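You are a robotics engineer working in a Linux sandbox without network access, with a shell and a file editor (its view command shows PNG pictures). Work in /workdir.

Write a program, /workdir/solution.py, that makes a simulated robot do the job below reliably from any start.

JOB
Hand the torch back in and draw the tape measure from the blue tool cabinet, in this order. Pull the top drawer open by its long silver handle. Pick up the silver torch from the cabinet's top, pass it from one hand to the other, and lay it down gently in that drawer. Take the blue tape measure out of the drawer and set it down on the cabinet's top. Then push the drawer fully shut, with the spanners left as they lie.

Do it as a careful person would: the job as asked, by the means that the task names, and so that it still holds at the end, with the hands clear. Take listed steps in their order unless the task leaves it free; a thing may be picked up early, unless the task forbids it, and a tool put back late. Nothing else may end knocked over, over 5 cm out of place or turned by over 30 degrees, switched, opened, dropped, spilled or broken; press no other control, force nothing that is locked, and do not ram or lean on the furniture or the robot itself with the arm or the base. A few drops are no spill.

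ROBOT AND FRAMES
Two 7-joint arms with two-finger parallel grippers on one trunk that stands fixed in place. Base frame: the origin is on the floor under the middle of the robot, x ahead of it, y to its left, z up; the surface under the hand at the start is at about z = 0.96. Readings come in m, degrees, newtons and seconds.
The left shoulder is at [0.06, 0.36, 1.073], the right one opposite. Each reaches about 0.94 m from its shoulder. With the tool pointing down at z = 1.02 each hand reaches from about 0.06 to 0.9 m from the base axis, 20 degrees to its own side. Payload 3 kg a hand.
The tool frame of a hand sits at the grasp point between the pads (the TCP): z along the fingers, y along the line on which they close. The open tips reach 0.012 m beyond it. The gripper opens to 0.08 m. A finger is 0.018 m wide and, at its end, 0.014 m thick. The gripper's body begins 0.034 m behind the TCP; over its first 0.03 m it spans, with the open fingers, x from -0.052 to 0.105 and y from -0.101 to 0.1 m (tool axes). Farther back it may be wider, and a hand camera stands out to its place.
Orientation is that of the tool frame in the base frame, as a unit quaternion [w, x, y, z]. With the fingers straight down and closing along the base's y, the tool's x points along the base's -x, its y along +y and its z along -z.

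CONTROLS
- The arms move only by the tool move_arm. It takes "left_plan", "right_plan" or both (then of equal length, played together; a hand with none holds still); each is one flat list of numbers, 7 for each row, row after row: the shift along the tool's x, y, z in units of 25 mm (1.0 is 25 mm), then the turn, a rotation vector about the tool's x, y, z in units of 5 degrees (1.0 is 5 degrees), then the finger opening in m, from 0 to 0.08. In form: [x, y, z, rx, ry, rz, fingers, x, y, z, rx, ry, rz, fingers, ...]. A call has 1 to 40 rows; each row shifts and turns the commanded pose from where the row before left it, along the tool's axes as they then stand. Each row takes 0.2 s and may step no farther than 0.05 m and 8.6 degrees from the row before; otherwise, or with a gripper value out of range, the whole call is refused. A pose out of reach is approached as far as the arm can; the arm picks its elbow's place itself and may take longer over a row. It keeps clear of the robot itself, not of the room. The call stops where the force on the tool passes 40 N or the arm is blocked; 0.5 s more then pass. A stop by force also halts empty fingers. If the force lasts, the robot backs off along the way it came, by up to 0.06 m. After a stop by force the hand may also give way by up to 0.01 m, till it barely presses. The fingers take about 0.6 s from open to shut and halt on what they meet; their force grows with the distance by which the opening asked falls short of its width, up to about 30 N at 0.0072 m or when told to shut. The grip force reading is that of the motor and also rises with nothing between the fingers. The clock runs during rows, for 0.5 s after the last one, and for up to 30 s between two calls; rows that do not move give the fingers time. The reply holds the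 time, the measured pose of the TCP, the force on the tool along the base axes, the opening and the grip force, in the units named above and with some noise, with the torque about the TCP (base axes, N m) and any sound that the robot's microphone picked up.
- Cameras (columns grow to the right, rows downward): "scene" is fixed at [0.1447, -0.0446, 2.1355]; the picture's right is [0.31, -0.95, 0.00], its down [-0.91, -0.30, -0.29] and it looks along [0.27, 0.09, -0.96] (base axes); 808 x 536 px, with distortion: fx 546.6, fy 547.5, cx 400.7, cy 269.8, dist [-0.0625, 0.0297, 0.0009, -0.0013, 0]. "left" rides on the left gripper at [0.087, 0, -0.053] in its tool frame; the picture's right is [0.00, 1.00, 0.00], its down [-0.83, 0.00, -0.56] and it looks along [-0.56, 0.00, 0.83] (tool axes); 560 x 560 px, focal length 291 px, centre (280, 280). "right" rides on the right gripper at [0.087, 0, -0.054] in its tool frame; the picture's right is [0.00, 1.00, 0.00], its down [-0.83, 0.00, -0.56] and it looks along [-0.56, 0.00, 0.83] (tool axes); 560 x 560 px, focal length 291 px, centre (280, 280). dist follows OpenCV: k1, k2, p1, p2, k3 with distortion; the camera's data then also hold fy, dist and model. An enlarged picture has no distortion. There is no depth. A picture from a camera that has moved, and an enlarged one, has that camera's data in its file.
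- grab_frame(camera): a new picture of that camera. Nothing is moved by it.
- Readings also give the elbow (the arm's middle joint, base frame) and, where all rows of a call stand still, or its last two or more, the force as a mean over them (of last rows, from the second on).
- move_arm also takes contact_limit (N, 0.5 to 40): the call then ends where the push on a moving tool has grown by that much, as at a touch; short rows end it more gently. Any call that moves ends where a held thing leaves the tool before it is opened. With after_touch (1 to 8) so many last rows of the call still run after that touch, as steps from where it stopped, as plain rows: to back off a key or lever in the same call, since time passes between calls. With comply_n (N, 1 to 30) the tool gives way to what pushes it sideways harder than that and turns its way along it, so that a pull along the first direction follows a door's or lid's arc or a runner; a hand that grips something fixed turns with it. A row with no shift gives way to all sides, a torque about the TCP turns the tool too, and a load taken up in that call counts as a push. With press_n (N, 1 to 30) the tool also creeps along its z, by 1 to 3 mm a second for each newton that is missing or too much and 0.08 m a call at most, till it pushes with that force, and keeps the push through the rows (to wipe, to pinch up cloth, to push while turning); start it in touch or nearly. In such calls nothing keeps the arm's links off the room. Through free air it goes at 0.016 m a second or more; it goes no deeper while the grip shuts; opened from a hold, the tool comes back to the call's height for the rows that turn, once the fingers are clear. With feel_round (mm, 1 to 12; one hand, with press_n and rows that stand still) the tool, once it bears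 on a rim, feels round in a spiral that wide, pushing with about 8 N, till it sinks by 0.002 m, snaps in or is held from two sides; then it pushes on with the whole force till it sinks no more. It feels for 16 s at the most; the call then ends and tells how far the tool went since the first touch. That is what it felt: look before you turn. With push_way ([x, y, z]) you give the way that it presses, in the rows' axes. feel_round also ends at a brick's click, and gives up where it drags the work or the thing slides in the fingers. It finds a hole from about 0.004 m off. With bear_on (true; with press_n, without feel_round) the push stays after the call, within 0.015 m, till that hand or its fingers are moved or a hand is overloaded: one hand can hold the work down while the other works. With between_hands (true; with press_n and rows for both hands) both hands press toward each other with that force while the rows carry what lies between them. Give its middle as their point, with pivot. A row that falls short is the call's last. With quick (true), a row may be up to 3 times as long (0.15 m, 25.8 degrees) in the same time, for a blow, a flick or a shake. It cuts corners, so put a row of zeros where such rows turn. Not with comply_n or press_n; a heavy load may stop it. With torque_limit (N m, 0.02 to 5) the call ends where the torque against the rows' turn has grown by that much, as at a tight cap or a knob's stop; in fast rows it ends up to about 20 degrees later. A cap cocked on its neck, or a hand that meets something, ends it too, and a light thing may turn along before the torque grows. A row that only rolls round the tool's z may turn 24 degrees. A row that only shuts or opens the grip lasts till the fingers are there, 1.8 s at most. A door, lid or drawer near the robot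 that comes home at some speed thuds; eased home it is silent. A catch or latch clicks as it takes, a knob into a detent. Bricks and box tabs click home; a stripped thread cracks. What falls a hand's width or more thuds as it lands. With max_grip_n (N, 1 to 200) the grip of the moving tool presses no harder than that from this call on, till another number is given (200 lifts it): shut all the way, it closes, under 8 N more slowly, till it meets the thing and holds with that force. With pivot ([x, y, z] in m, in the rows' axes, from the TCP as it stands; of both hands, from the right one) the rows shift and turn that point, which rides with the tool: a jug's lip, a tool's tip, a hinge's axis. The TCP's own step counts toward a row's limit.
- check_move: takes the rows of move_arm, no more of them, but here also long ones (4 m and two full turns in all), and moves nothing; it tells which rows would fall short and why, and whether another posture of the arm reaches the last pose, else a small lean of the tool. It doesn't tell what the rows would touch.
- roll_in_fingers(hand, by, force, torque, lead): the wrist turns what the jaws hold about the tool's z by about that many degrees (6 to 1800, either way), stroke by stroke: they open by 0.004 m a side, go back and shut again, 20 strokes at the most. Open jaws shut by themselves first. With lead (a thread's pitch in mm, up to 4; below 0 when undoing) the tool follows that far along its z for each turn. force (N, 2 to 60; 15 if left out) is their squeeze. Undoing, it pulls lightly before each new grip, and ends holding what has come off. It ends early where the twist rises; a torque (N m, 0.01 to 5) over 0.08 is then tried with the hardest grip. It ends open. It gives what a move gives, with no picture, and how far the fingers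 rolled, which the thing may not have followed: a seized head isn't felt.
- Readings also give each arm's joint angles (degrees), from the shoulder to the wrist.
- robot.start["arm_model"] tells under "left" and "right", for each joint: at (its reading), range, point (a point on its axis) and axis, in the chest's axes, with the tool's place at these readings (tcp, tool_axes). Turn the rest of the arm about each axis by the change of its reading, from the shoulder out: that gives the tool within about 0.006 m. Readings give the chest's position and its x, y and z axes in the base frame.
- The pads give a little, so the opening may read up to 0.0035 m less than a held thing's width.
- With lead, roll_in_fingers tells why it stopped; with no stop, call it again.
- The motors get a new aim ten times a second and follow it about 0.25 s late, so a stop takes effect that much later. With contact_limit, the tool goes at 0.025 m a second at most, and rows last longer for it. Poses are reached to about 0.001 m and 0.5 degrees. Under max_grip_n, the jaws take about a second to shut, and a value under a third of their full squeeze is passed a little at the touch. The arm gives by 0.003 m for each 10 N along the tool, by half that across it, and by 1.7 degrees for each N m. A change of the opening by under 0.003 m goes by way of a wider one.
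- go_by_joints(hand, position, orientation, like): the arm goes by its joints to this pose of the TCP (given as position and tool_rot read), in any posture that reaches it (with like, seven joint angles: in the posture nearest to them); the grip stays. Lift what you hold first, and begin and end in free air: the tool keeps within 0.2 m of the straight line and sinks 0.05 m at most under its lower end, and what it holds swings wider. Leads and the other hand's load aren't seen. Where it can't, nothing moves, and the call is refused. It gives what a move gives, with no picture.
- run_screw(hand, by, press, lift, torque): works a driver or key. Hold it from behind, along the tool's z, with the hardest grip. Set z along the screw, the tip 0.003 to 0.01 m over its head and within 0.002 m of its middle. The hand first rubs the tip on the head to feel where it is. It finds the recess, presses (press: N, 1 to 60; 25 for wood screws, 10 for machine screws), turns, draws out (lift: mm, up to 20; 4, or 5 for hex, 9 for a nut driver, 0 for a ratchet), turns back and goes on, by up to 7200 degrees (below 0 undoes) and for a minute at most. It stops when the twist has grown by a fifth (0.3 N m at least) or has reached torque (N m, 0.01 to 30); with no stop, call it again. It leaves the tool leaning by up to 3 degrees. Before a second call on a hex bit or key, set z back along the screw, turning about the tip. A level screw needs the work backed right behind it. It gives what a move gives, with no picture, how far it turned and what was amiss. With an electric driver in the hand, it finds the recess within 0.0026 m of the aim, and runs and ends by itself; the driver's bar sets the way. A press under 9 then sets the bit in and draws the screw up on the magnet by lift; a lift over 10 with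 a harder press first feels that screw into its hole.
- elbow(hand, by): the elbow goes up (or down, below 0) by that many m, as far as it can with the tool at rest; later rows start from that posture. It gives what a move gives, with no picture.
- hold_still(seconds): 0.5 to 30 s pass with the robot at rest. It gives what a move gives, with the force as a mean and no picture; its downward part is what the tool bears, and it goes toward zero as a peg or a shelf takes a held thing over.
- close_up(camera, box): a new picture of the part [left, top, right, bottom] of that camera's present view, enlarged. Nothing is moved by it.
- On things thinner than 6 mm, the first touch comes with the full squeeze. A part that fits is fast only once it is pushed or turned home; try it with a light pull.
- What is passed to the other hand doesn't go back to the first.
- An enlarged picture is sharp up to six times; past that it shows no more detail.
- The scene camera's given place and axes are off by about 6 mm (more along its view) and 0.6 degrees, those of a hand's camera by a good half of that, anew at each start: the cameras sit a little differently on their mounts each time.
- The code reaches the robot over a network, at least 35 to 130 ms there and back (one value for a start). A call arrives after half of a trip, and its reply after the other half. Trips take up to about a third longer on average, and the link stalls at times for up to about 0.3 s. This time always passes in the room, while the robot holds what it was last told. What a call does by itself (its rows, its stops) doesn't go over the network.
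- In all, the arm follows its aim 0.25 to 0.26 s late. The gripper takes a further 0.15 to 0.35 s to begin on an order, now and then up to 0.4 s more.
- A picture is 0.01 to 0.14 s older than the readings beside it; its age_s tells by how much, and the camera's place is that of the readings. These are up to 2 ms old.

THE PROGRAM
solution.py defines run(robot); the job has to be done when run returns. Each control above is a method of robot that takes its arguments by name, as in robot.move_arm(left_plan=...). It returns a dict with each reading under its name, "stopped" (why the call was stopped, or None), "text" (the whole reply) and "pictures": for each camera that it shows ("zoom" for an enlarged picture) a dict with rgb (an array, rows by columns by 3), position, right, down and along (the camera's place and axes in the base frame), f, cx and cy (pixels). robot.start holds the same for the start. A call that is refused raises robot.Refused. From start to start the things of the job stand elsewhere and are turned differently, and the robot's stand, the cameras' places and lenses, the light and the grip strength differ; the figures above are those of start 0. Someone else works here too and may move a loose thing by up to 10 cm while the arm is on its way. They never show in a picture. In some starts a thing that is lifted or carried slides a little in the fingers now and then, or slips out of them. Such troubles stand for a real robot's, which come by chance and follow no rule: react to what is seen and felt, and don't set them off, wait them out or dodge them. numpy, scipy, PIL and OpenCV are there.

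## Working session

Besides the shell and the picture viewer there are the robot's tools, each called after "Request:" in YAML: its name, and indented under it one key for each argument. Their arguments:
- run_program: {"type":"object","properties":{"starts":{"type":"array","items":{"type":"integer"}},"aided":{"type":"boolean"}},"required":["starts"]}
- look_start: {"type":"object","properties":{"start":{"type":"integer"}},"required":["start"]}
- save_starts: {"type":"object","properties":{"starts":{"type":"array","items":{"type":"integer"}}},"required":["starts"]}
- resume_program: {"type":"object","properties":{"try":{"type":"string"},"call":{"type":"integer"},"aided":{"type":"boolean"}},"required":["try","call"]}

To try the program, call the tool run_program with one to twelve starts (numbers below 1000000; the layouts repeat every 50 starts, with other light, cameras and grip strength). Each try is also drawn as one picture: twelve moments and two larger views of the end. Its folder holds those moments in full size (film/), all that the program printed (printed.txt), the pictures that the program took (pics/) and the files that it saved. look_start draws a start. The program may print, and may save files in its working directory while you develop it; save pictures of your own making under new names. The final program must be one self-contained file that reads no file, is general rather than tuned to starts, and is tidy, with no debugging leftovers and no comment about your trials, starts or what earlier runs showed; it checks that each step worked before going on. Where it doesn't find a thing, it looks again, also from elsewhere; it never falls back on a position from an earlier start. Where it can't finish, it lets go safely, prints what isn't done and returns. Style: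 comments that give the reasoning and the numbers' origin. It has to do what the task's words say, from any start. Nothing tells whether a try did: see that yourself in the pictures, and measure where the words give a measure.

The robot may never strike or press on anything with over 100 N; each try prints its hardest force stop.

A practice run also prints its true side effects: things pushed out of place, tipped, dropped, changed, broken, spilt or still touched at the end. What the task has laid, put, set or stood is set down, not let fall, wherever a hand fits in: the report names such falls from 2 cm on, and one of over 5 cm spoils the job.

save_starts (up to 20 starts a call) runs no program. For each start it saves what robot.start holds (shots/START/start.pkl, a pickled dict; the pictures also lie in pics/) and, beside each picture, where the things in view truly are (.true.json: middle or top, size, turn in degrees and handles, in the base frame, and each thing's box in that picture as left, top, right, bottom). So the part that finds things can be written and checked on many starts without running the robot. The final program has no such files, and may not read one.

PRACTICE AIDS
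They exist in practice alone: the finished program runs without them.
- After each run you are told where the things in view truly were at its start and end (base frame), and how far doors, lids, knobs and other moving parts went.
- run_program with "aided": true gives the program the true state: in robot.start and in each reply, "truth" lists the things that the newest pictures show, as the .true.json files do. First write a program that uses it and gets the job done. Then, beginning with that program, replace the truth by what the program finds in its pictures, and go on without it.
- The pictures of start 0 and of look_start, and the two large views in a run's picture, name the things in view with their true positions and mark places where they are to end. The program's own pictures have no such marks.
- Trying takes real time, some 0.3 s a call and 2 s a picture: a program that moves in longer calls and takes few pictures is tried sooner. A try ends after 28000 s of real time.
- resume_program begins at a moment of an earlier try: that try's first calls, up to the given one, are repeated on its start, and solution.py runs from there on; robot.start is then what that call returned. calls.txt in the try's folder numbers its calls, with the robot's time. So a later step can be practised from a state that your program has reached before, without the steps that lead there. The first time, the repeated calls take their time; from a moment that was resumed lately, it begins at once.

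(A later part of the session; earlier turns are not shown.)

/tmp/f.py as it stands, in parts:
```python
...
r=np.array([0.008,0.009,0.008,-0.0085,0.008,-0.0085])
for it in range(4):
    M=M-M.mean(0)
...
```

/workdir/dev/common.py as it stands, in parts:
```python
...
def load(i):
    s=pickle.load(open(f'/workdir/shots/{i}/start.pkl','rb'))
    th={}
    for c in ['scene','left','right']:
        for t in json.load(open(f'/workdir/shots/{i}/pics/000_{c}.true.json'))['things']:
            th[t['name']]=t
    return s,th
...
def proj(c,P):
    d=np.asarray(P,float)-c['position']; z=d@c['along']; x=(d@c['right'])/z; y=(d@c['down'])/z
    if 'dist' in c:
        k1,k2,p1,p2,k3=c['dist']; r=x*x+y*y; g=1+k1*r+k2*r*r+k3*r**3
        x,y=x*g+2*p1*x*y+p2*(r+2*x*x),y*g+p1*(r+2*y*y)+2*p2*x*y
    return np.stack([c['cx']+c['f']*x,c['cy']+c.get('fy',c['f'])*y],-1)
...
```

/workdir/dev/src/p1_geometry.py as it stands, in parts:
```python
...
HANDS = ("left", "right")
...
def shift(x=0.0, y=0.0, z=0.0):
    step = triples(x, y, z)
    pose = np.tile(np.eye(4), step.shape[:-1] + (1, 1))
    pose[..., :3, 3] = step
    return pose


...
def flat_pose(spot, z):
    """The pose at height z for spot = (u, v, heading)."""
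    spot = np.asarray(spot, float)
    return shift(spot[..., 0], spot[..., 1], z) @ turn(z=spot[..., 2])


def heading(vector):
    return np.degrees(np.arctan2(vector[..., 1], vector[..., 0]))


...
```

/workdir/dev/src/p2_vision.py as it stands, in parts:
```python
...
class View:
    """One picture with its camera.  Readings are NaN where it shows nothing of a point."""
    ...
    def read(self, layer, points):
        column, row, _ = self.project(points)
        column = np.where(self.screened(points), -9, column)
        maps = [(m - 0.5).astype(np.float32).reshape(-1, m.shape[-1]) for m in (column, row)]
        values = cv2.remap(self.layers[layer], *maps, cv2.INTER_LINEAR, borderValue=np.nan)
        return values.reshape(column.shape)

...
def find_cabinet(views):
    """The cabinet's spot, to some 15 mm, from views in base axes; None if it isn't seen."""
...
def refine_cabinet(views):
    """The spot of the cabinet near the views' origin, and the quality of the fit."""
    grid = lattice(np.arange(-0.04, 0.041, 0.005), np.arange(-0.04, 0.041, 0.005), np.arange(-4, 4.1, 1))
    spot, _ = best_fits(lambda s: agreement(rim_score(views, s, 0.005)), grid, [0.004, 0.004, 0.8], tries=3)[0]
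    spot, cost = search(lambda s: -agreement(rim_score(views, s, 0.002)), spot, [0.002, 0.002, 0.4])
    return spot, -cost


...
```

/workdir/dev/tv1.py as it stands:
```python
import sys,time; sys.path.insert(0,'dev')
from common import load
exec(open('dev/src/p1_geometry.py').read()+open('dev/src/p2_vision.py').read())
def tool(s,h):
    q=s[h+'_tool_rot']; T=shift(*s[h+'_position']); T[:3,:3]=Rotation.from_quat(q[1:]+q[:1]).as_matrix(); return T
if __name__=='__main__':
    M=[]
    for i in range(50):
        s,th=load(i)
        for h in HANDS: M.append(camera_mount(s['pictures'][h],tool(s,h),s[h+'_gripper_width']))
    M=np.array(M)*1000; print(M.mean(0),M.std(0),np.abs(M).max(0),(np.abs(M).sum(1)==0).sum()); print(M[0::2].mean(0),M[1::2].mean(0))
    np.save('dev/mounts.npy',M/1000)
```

View /workdir/dev/sheet.png

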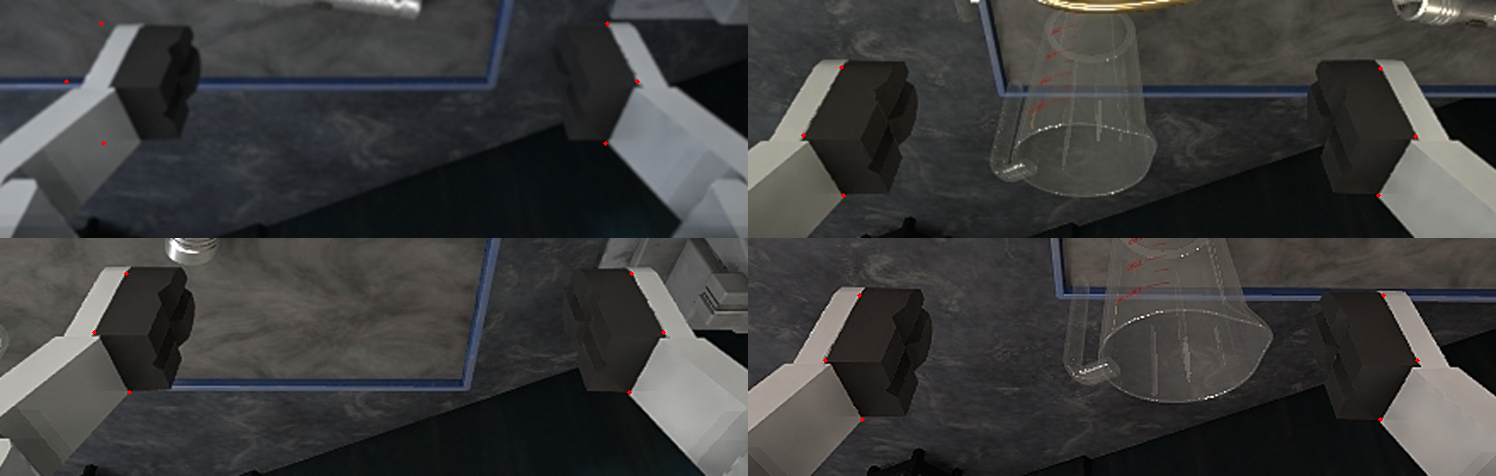

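```bash
cd /workdir; sed -i 's/corners = np.array(\[\[0.009, 0.0110, 0.0090\].*/corners = np.array([[0.009, 0.0097, 0.0084], [0.009, 0.0098, -0.0047], [-0.009, 0.0085, -0.0055]])/' dev/src/p2_vision.py; python3 dev/tv1.py; sed -i 's/r=np.array(\[0.008,0.009.*/r=np.array([0.0097,0.0084,0.0098,-0.0047,0.0085,-0.0055])/; s/range(4):/range(2):/' /tmp/f.py; python3 /tmp/f.py
```

```text
[-0.03501882 -0.10496665 -0.47014329] [2.3119545  2.19515177 4.32154387] [ 7.0818479   5.98970898 10.74459979] 0
[-0.45106134  0.16425534 -0.71643453] [ 0.3810237  -0.37418865 -0.22385205]
[ 0.0095  0.0084  0.0095 -0.0047  0.0085 -0.0052] -0.8203961062431334 [-0.04233448 -0.0014464   0.01450574] [2.30269248 2.17705088 4.30339127]
[ 0.0095  0.0085  0.0095 -0.0046  0.0083 -0.0054] -0.8211340436935421 [-0.04102865  0.00570377  0.00413445] [2.3004707  2.17534437 4.2986134 ]
```

```bash
cd /workdir; sed -i 's/corners = np.array(\[\[0.009, 0.0097.*/corners = np.array([[0.009, 0.0095, 0.0085], [0.009, 0.0095, -0.0046], [-0.009, 0.0083, -0.0054]])/' dev/src/p2_vision.py; python3 dev/tv1.py; cat > dev/tv2.py <<'E'
exec(open('dev/tv1.py').read().split("if __name__")[0])
M=np.load('dev/mounts.npy').reshape(50,2,3); E=[]
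for i in range(50):
    s,th=load(i); t=th['tool cabinet top']; F=flat_pose([*t['top'][:2],t['yaw']+90],0)@shift(-0.23); true=np.array([F[0,3],F[1,3],t['yaw']+90])
    t0=time.time()
    spot=find_cabinet([View(s['pictures']['scene'],np.eye(4))]+[View(s['pictures'][h],np.eye(4),M[i,k]) for k,h in enumerate(HANDS)])
    if spot is None: print(i,'none'); continue
    G=flat_pose(spot,0); out=[]
    for m in (M[i],M[i]*0):
        r,q=refine_cabinet([View(s['pictures'][h],np.linalg.inv(G),m[k]) for k,h in enumerate(HANDS)])
        D=np.linalg.inv(F)@G@flat_pose(r,0); out+=[D[0,3]*1000,D[1,3]*1000,heading(D[:3,0]),q]
    E.append(out); e=(spot-true)*[1000,1000,1]
    if np.abs(e).max()>12 or np.abs(out[:2]).max()>3: print(i,e.round(1),np.round(out,2),round(time.time()-t0,1))
E=np.array(E); print(np.median(E,0).round(2),np.median(np.abs(E-np.median(E,0)),0).round(2)*1.5)
E
time python3 dev/tv2.py
```

```text
[-0.03500275  0.02261926  0.03848758] [2.30091378 2.18406383 4.30311105] [ 7.03400969  5.82995054 10.67268775] 0
[-0.4489452   0.28755756 -0.20667614] [ 0.37893971 -0.24231905  0.2836513 ]
1 [ -0.8 -17.5   0.9] [-2.25 -1.24 -0.21  0.54 -3.6  -2.21  0.17  0.42] 3.9
11 [-3.8  1.  -0.1] [-3.81 -1.92 -0.02  0.46  3.99  1.87 -0.27  0.42] 3.8
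19 [-8.5 -4.7 -0.1] [-3.8  -3.82 -0.37  0.43 -3.41  1.79 -0.76  0.41] 3.6
20 [ 8.3 -5.5  0.1] [-5.26 -1.42  0.01  0.65 -6.43 -1.76 -0.15  0.63] 3.7
24 [-7.7  2.9 -0.7] [-3.18  1.35 -0.31  0.52  2.76  1.79 -0.21  0.43] 3.9
27 [-0.8  4.8 -0.2] [ 5.54 -0.86  0.18  0.6   1.27 -2.05  0.27  0.49] 4.0
28 [-5.3  5.6 -0.4] [-3.43  1.31 -0.13  0.48 -2.73  7.06  0.03  0.43] 3.9
29 [-6.2  0.3 -2. ] [-2.27  3.36 -0.08  0.5   0.11  5.   -0.04  0.44] 3.7
30 [0.1 1.3 0.2] [-3.96 -0.47 -0.16  0.48  2.99 -1.2  -0.32  0.58] 3.8
32 [-5.1 -3.2 -0.1] [-2.96 -3.62  0.31  0.4  -6.51 -0.31 -0.19  0.41] 3.6
33 [-6.1 -0.4  0.2] [-3.31 -0.04 -0.07  0.54 -3.76 -1.59 -0.01  0.55] 3.7
37 [-7.7 -3.8 -0. ] [-3.02 -1.05 -0.06  0.54 -2.07  0.47  0.11  0.37] 3.7
38 [-6.5  1.8 -0.4] [-3.06 -0.69  0.12  0.5  -3.76  0.99 -0.03  0.45] 3.6
39 [-4.6 -1.5 -0.5] [-1.28 -4.49 -0.16  0.39  0.35 -0.99 -0.34  0.4 ] 3.7
40 [ 7.3 -0.8 -0.2] [-6.97  3.13 -0.55  0.42 -2.04 -0.31  0.1   0.44] 3.7
41 [-4.2 -7.   0.5] [-3.06  0.41  0.36  0.47 -7.78  2.23  0.12  0.35] 3.9
44 [12.9 -1.8  0.2] [-3.03 -0.91 -0.11  0.52 -1.19  1.46 -0.26  0.69] 4.0
47 [-7.8  2.8 -0.2] [-3.39 -5.93  0.02  0.34 -4.31 -7.14  0.26  0.44] 3.9
[-2.21 -0.51  0.    0.51 -2.06  0.1  -0.02  0.45] [1.155 0.855 0.18  0.06  3.315 2.97  0.195 0.09 ]
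real	3m13.434s
user	2m41.291s
sys	0m39.905s
```

```bash
cd /workdir; python3 - <<'E'
import pickle
s=pickle.load(open('/workdir/shots/0/start.pkl','rb')); m=s['arm_model']['right']; print(m['at'],m['range'],m['axis'])
E
grep -h -o "would fall short.*" runs/*/printed.txt runs/*/log.txt 2>/dev/null | cut -c1-420 | sort | uniq -c | sort -rn | head -8; head -c 1500 runs/013_start43/calls.txt; cat runs/011_start0/res.txt | head -20
```

```text
[13.24, -22.77, 8.38, 111.01, 3.23, 91.53, 21.06] [[-164.0, 164.0], [-99.0, 99.0], [-164.0, 164.0], [6.0, 174.0], [-164.0, 164.0], [-33.0, 179.0], [-209.0, 119.0]] [[0.0, 0.0, 1.0], [-0.229, 0.9734, 0.0], [-0.3767, -0.0886, 0.9221], [-0.3574, 0.9323, -0.0564], [0.9329, 0.3592, 0.0268], [-0.3593, 0.9332, 0.0], [0.0, 0.0, -1.0]]
      3 would fall short: row 3, 4, 5, 6, 7, 8, 9, 10, 11, 12, 13, 14 (row 3: the arm would meet the other arm; short by 0.134 m and 37.0 degrees; no clear posture reaches the last pose from here)
      3 would fall short: row 3, 4, 5, 6, 7, 8, 9, 10, 11, 12, 13, 14 (row 3: the arm would meet the other arm; short by 0.089 m and 27.0 degrees; no clear posture reaches the last pose from here)
      3 would fall short: row 3, 4, 5, 6, 7, 8, 9, 10, 11, 12, 13, 14 (row 3: the arm would meet the other arm; short by 0.031 m and 13.0 degrees; another posture of the arm reaches the last pose)
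      3 would fall short: row 2, 3, 4, 5, 6, 7, 8, 9, 10, 11, 12, 13 (row 2: the arm would meet the other arm; short by 0.109 m and 10.0 degrees; no clear posture reaches the last pose from here)
      3 would fall short: row 2, 3, 4, 5, 6, 7, 8, 9, 10, 11, 12, 13 (row 2: the arm would meet the other arm; short by 0.072 m and 7.0 degrees; no clear posture reaches the last pose from here)
      3 would fall short: row 2, 3, 4, 5, 6, 7, 8, 9, 10, 11, 12, 13 (row 2: the arm would meet the other arm; short by 0.044 m and 5.0 degrees; another posture of the arm reaches the last pose)
      2 would fall short: row 5, 6, 7, 8, 9, 10, 11, 12, 13, 14 (row 5: joint 5 at its end (1 is at the shoulder); short by 0.066 m and 19.0 degrees; no clear posture reaches the last pose from here)
      2 would fall short: row 4, 5, 6, 7, 8, 9, 10, 11, 12, 13, 14 (row 4: the arm would meet the robot's body; short by 0.124 m and 37.0 degrees; another posture of the arm reaches the last pose)
1 1.8 s move_arm
2 3.0 s move_arm
3 6.2 s move_arm
4 7.9 s move_arm
5 10.0 s hold_still
6 11.8 s move_arm
7 13.7 s move_arm
8 15.4 s move_arm
9 17.5 s hold_still
10 17.6 s grab_frame
11 17.6 s grab_frame
12 24.2 s move_arm
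13 26.3 s hold_still
14 26.4 s grab_frame
15 29.2 s move_arm
16 29.2 s grab_frame
17 29.3 s grab_frame
18 31.9 s move_arm
19 34.0 s move_arm
20 34.1 s grab_frame
21 35.9 s move_arm
22 37.7 s move_arm
23 39.7 s hold_still
24 39.8 s grab_frame
25 41.9 s move_arm
26 44.0 s hold_still
27 44.1 s grab_frame
28 44.2 s grab_frame
open 0.314 depth 0.052 rel 0.145 lat -0.083 yaw 78
```

```bash
cd /workdir; cat > /tmp/f.py <<'E'
import sys; sys.path.insert(0,'dev')
from common import *
ims=[]
for i in (0,3,5,9):
    s,th=load(i); c=s['pictures']['scene']; im=c['rgb'].copy(); print(i,np.round(c['position'],2))
    for h in ('left','right'):
        m=s['arm_model'][h]; P=np.array(m['point'])+s['chest position']; a6=np.array(m['axis'][5])
        for p in P: cv2.circle(im,tuple(proj(c,p).astype(int)),3,(255,0,0),-1)
        for k,col in ((0.1,(0,255,0)),(-0.1,(0,0,255))):
            cv2.line(im,tuple(proj(c,P[5]).astype(int)),tuple(proj(c,P[5]+k*a6).astype(int)),col,2)
    ims.append(im)
cv2.imwrite('dev/sheet.png',np.vstack([np.hstack(ims[:2]),np.hstack(ims[2:])])[...,::-1])
E
python3 /tmp/f.py
```

```text
0 [ 0.14 -0.04  2.14]
3 [1.22 0.31 1.72]
5 [1.09 0.54 2.19]
9 [ 1.48 -0.14  2.  ]
```

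View /workdir/dev/sheet.png

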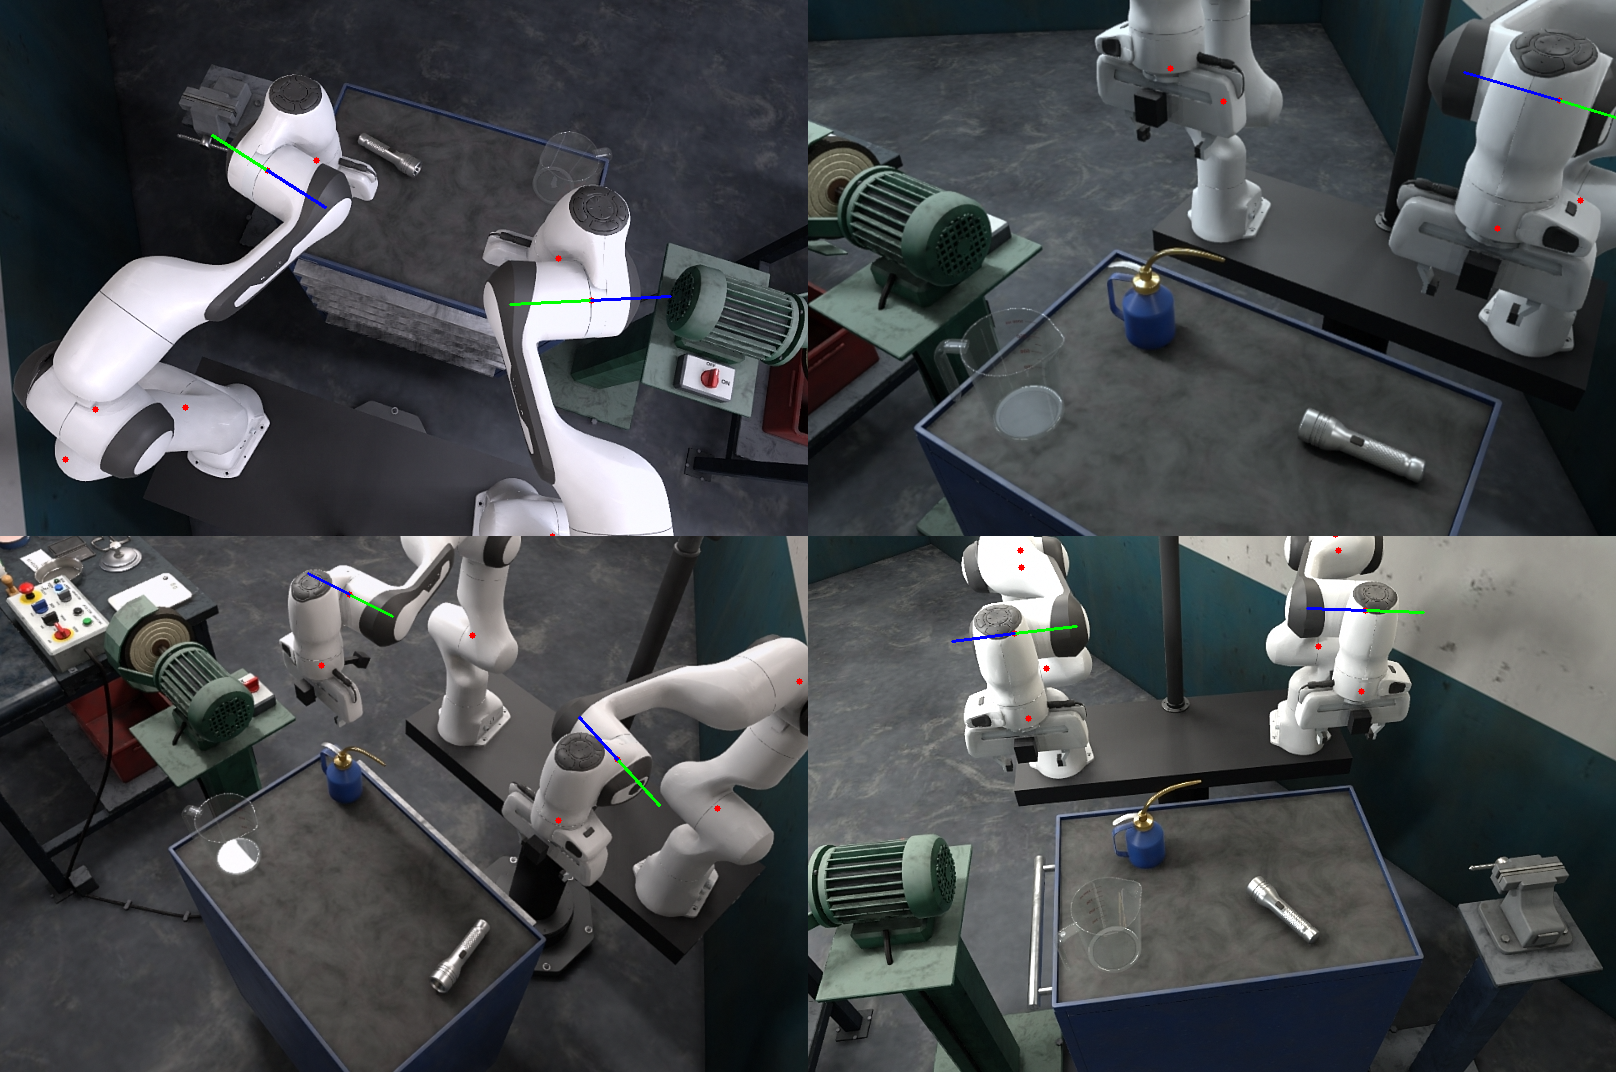

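```bash
cd /workdir; for i in 0 2 8 10 11 14 17 23 25 27 30 48; do echo "== $i $(cat runs/011_start$i/res.txt)"; grep -n "^right at" runs/011_start$i/log.txt | sed -n '4p' | cut -c1-330; done; sed -n '/^def run/,$p' runs/011_start0/solution.py; grep -h "^right at" runs/010_start0/log.txt runs/006_start0/printed.txt | cut -c1-300 | head -20
```

```text
== 0 open 0.314 depth 0.052 rel 0.145 lat -0.083 yaw 78
7:right at [ 0.1167 -0.1105  0.9161] err [ 0.0187 -0.0005  0.0001] F [2.0, -0.4, 0.5] M [0.29, -0.21, 0.01] w 0.0236 q [65.5, 19.6, 53.5, 158.6, -63.8, 108.6, 88.7] stop stopped in row 25 (right hand): the force on the tool passed its limit at 40 N (the readings are from after the stop); the commanded pose is now the measured on
== 2 open 0.284 depth -0.019 rel 0.044 lat 0.092 yaw 31
7:right at [ 0.1309 -0.1101  0.916 ] err [ 0.0029 -0.0001  0.    ] F [2.3, 0.1, -0.4] M [0.17, 0.42, 0.08] w 0.0242 q [73.3, 14.5, 44.1, 160.6, -64.5, 103.1, 86.4] stop stopped in row 23 (right hand): the arm was blocked (upper arm on something outside); the commanded pose is now the measured one
== 8 open 0.276 depth 0.005 rel 0.060 lat -0.245 yaw 61
7:right at [ 0.1364 -0.1111  0.916 ] err [ 0.0004 -0.0011  0.    ] F [4.2, -4.1, -1.6] M [0.32, 0.29, 0.0] w 0.024 q [63.7, 17.0, 52.3, 160.8, -66.5, 105.9, 87.6] stop None
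== 10 open 0.284 depth -0.198 rel -0.135 lat -0.138 yaw -34
7:right at [ 0.131  -0.11    0.9159] err [ 0.003   0.     -0.0001] F [1.2, 0.9, 0.5] M [-0.09, -0.26, -0.09] w 0.0238 q [77.1, 13.8, 40.6, 160.6, -64.1, 102.2, 86.0] stop stopped in row 23 (right hand): the arm was blocked (upper arm on something outside); the commanded pose is now the measured one
== 11 open 0.314 depth -0.136 rel -0.043 lat -0.249 yaw 17
7:right at [ 0.1183 -0.1102  0.9158] err [ 0.0203 -0.0002 -0.0002] F [1.6, 0.7, 0.1] M [-0.16, -0.34, -0.05] w 0.0239 q [70.9, 17.1, 48.4, 159.1, -63.2, 106.0, 87.6] stop stopped in row 25 (right hand): the force on the tool passed its limit at 43 N (the readings are from after the stop); the commanded pose is now the measured o
== 14 open 0.224 depth 0.148 rel 0.151 lat -0.205 yaw -70
7:right at [ 0.1392 -0.1099  0.9161] err [0.0012 0.0001 0.0001] F [3.3, 3.4, -0.1] M [0.35, 0.09, 0.06] w 0.0239 q [92.9, 10.6, 24.3, 161.7, -63.8, 97.8, 84.3] stop None
== 17 open 0.284 depth -0.219 rel -0.156 lat 0.041 yaw 68
7:right at [ 0.1281 -0.1093  0.9159] err [ 0.0001  0.0007 -0.0001] F [1.9, 10.3, -4.6] M [-0.18, -0.53, -0.23] w 0.024 q [66.3, 17.2, 51.1, 159.9, -65.2, 106.0, 87.5] stop None
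== 23 open 0.284 depth -0.211 rel -0.148 lat -0.038 yaw 15
7:right at [ 0.128  -0.1101  0.9161] err [ 0.     -0.0001  0.0001] F [1.5, -3.5, -4.2] M [-0.15, -0.45, -0.09] w 0.0238 q [62.2, 19.0, 54.8, 159.8, -65.8, 107.9, 88.3] stop None
== 25 open 0.314 depth -0.180 rel -0.087 lat -0.256 yaw -31
7:right at [ 0.119  -0.1094  0.9161] err [0.021  0.0006 0.0001] F [0.9, -0.1, -0.1] M [-0.02, 0.35, 0.01] w 0.0239 q [75.6, 15.8, 43.9, 159.1, -62.7, 104.5, 86.9] stop stopped in row 25 (right hand): the force on the tool passed its limit at 40 N (the readings are from after the stop); the commanded pose is now the measured one
== 27 open 0.314 depth 0.078 rel 0.171 lat 0.102 yaw -7
7:right at [ 0.1185 -0.1103  0.9159] err [ 0.0205 -0.0003 -0.0001] F [1.7, 1.4, 0.0] M [0.07, -0.34, -0.1] w 0.0238 q [77.5, 15.2, 42.2, 159.3, -62.1, 103.8, 86.6] stop stopped in row 25 (right hand): the force on the tool passed its limit at 44 N (the readings are from after the stop); the commanded pose is now the measured one
== 30 open 0.372 depth 0.168 rel 0.319 lat -0.103 yaw -43
7:right at [ 0.1423 -0.096   0.9161] err [ 1.260e-01 -1.263e-01  1.000e-04] F [4.4, 0.1, 0.2] M [-0.17, -0.04, -0.19] w 0.0238 q [-5.1, -58.4, 114.7, 141.1, -5.5, 88.3, 39.2] stop None
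== 48 open 0.138 depth -0.037 rel -0.120 lat 0.082 yaw -42
7:right at [0.3696 0.1588 0.9158] err [ 0.0001 -0.0007 -0.0002] F [2.7, -0.2, 0.0] M [0.26, -0.3, 0.07] w 0.0238 q [57.2, 22.1, 7.5, 138.5, -159.8, 72.9, 80.7] stop None
def run(robot):
  with contextlib.redirect_stdout(io.StringIO()) as log:
    b=Bot(robot); O,U,V=cab(b); d=max_open(O,U,V)
    b.go('left',(b.pose('left')[0]*[1,1,0]+1.28*Z,None))
    open_drawer(b,O,U,V,d)
    b.go('left',(O-0.08*U+0.05*V+1.25*Z,frame(-Z-0.15*U,-U)))
    p=shot(b,'left','top')
    b.go('left',(O-0.08*U+0.0*V+0.99*Z,frame(-Z+0.7*U,-U)))
    q=shot(b,'left','low')
    tp=[t for t in p['truth']+q['truth'] if t['name']=='tape measure']
    if tp:
        c=np.array(tp[0]['centre'])-O
        res='open %.3f depth %.3f rel %.3f lat %.3f yaw %d'%(d,c@U,c@U+d-0.221,c@V,(tp[0]['yaw']-np.degrees(np.arctan2(U[1],U[0]))+90)%180-90)
    else: res='open %.3f none'%d
  open('log.txt','w').write(log.getvalue()); open('res.txt','w').write(res+'\n')
```

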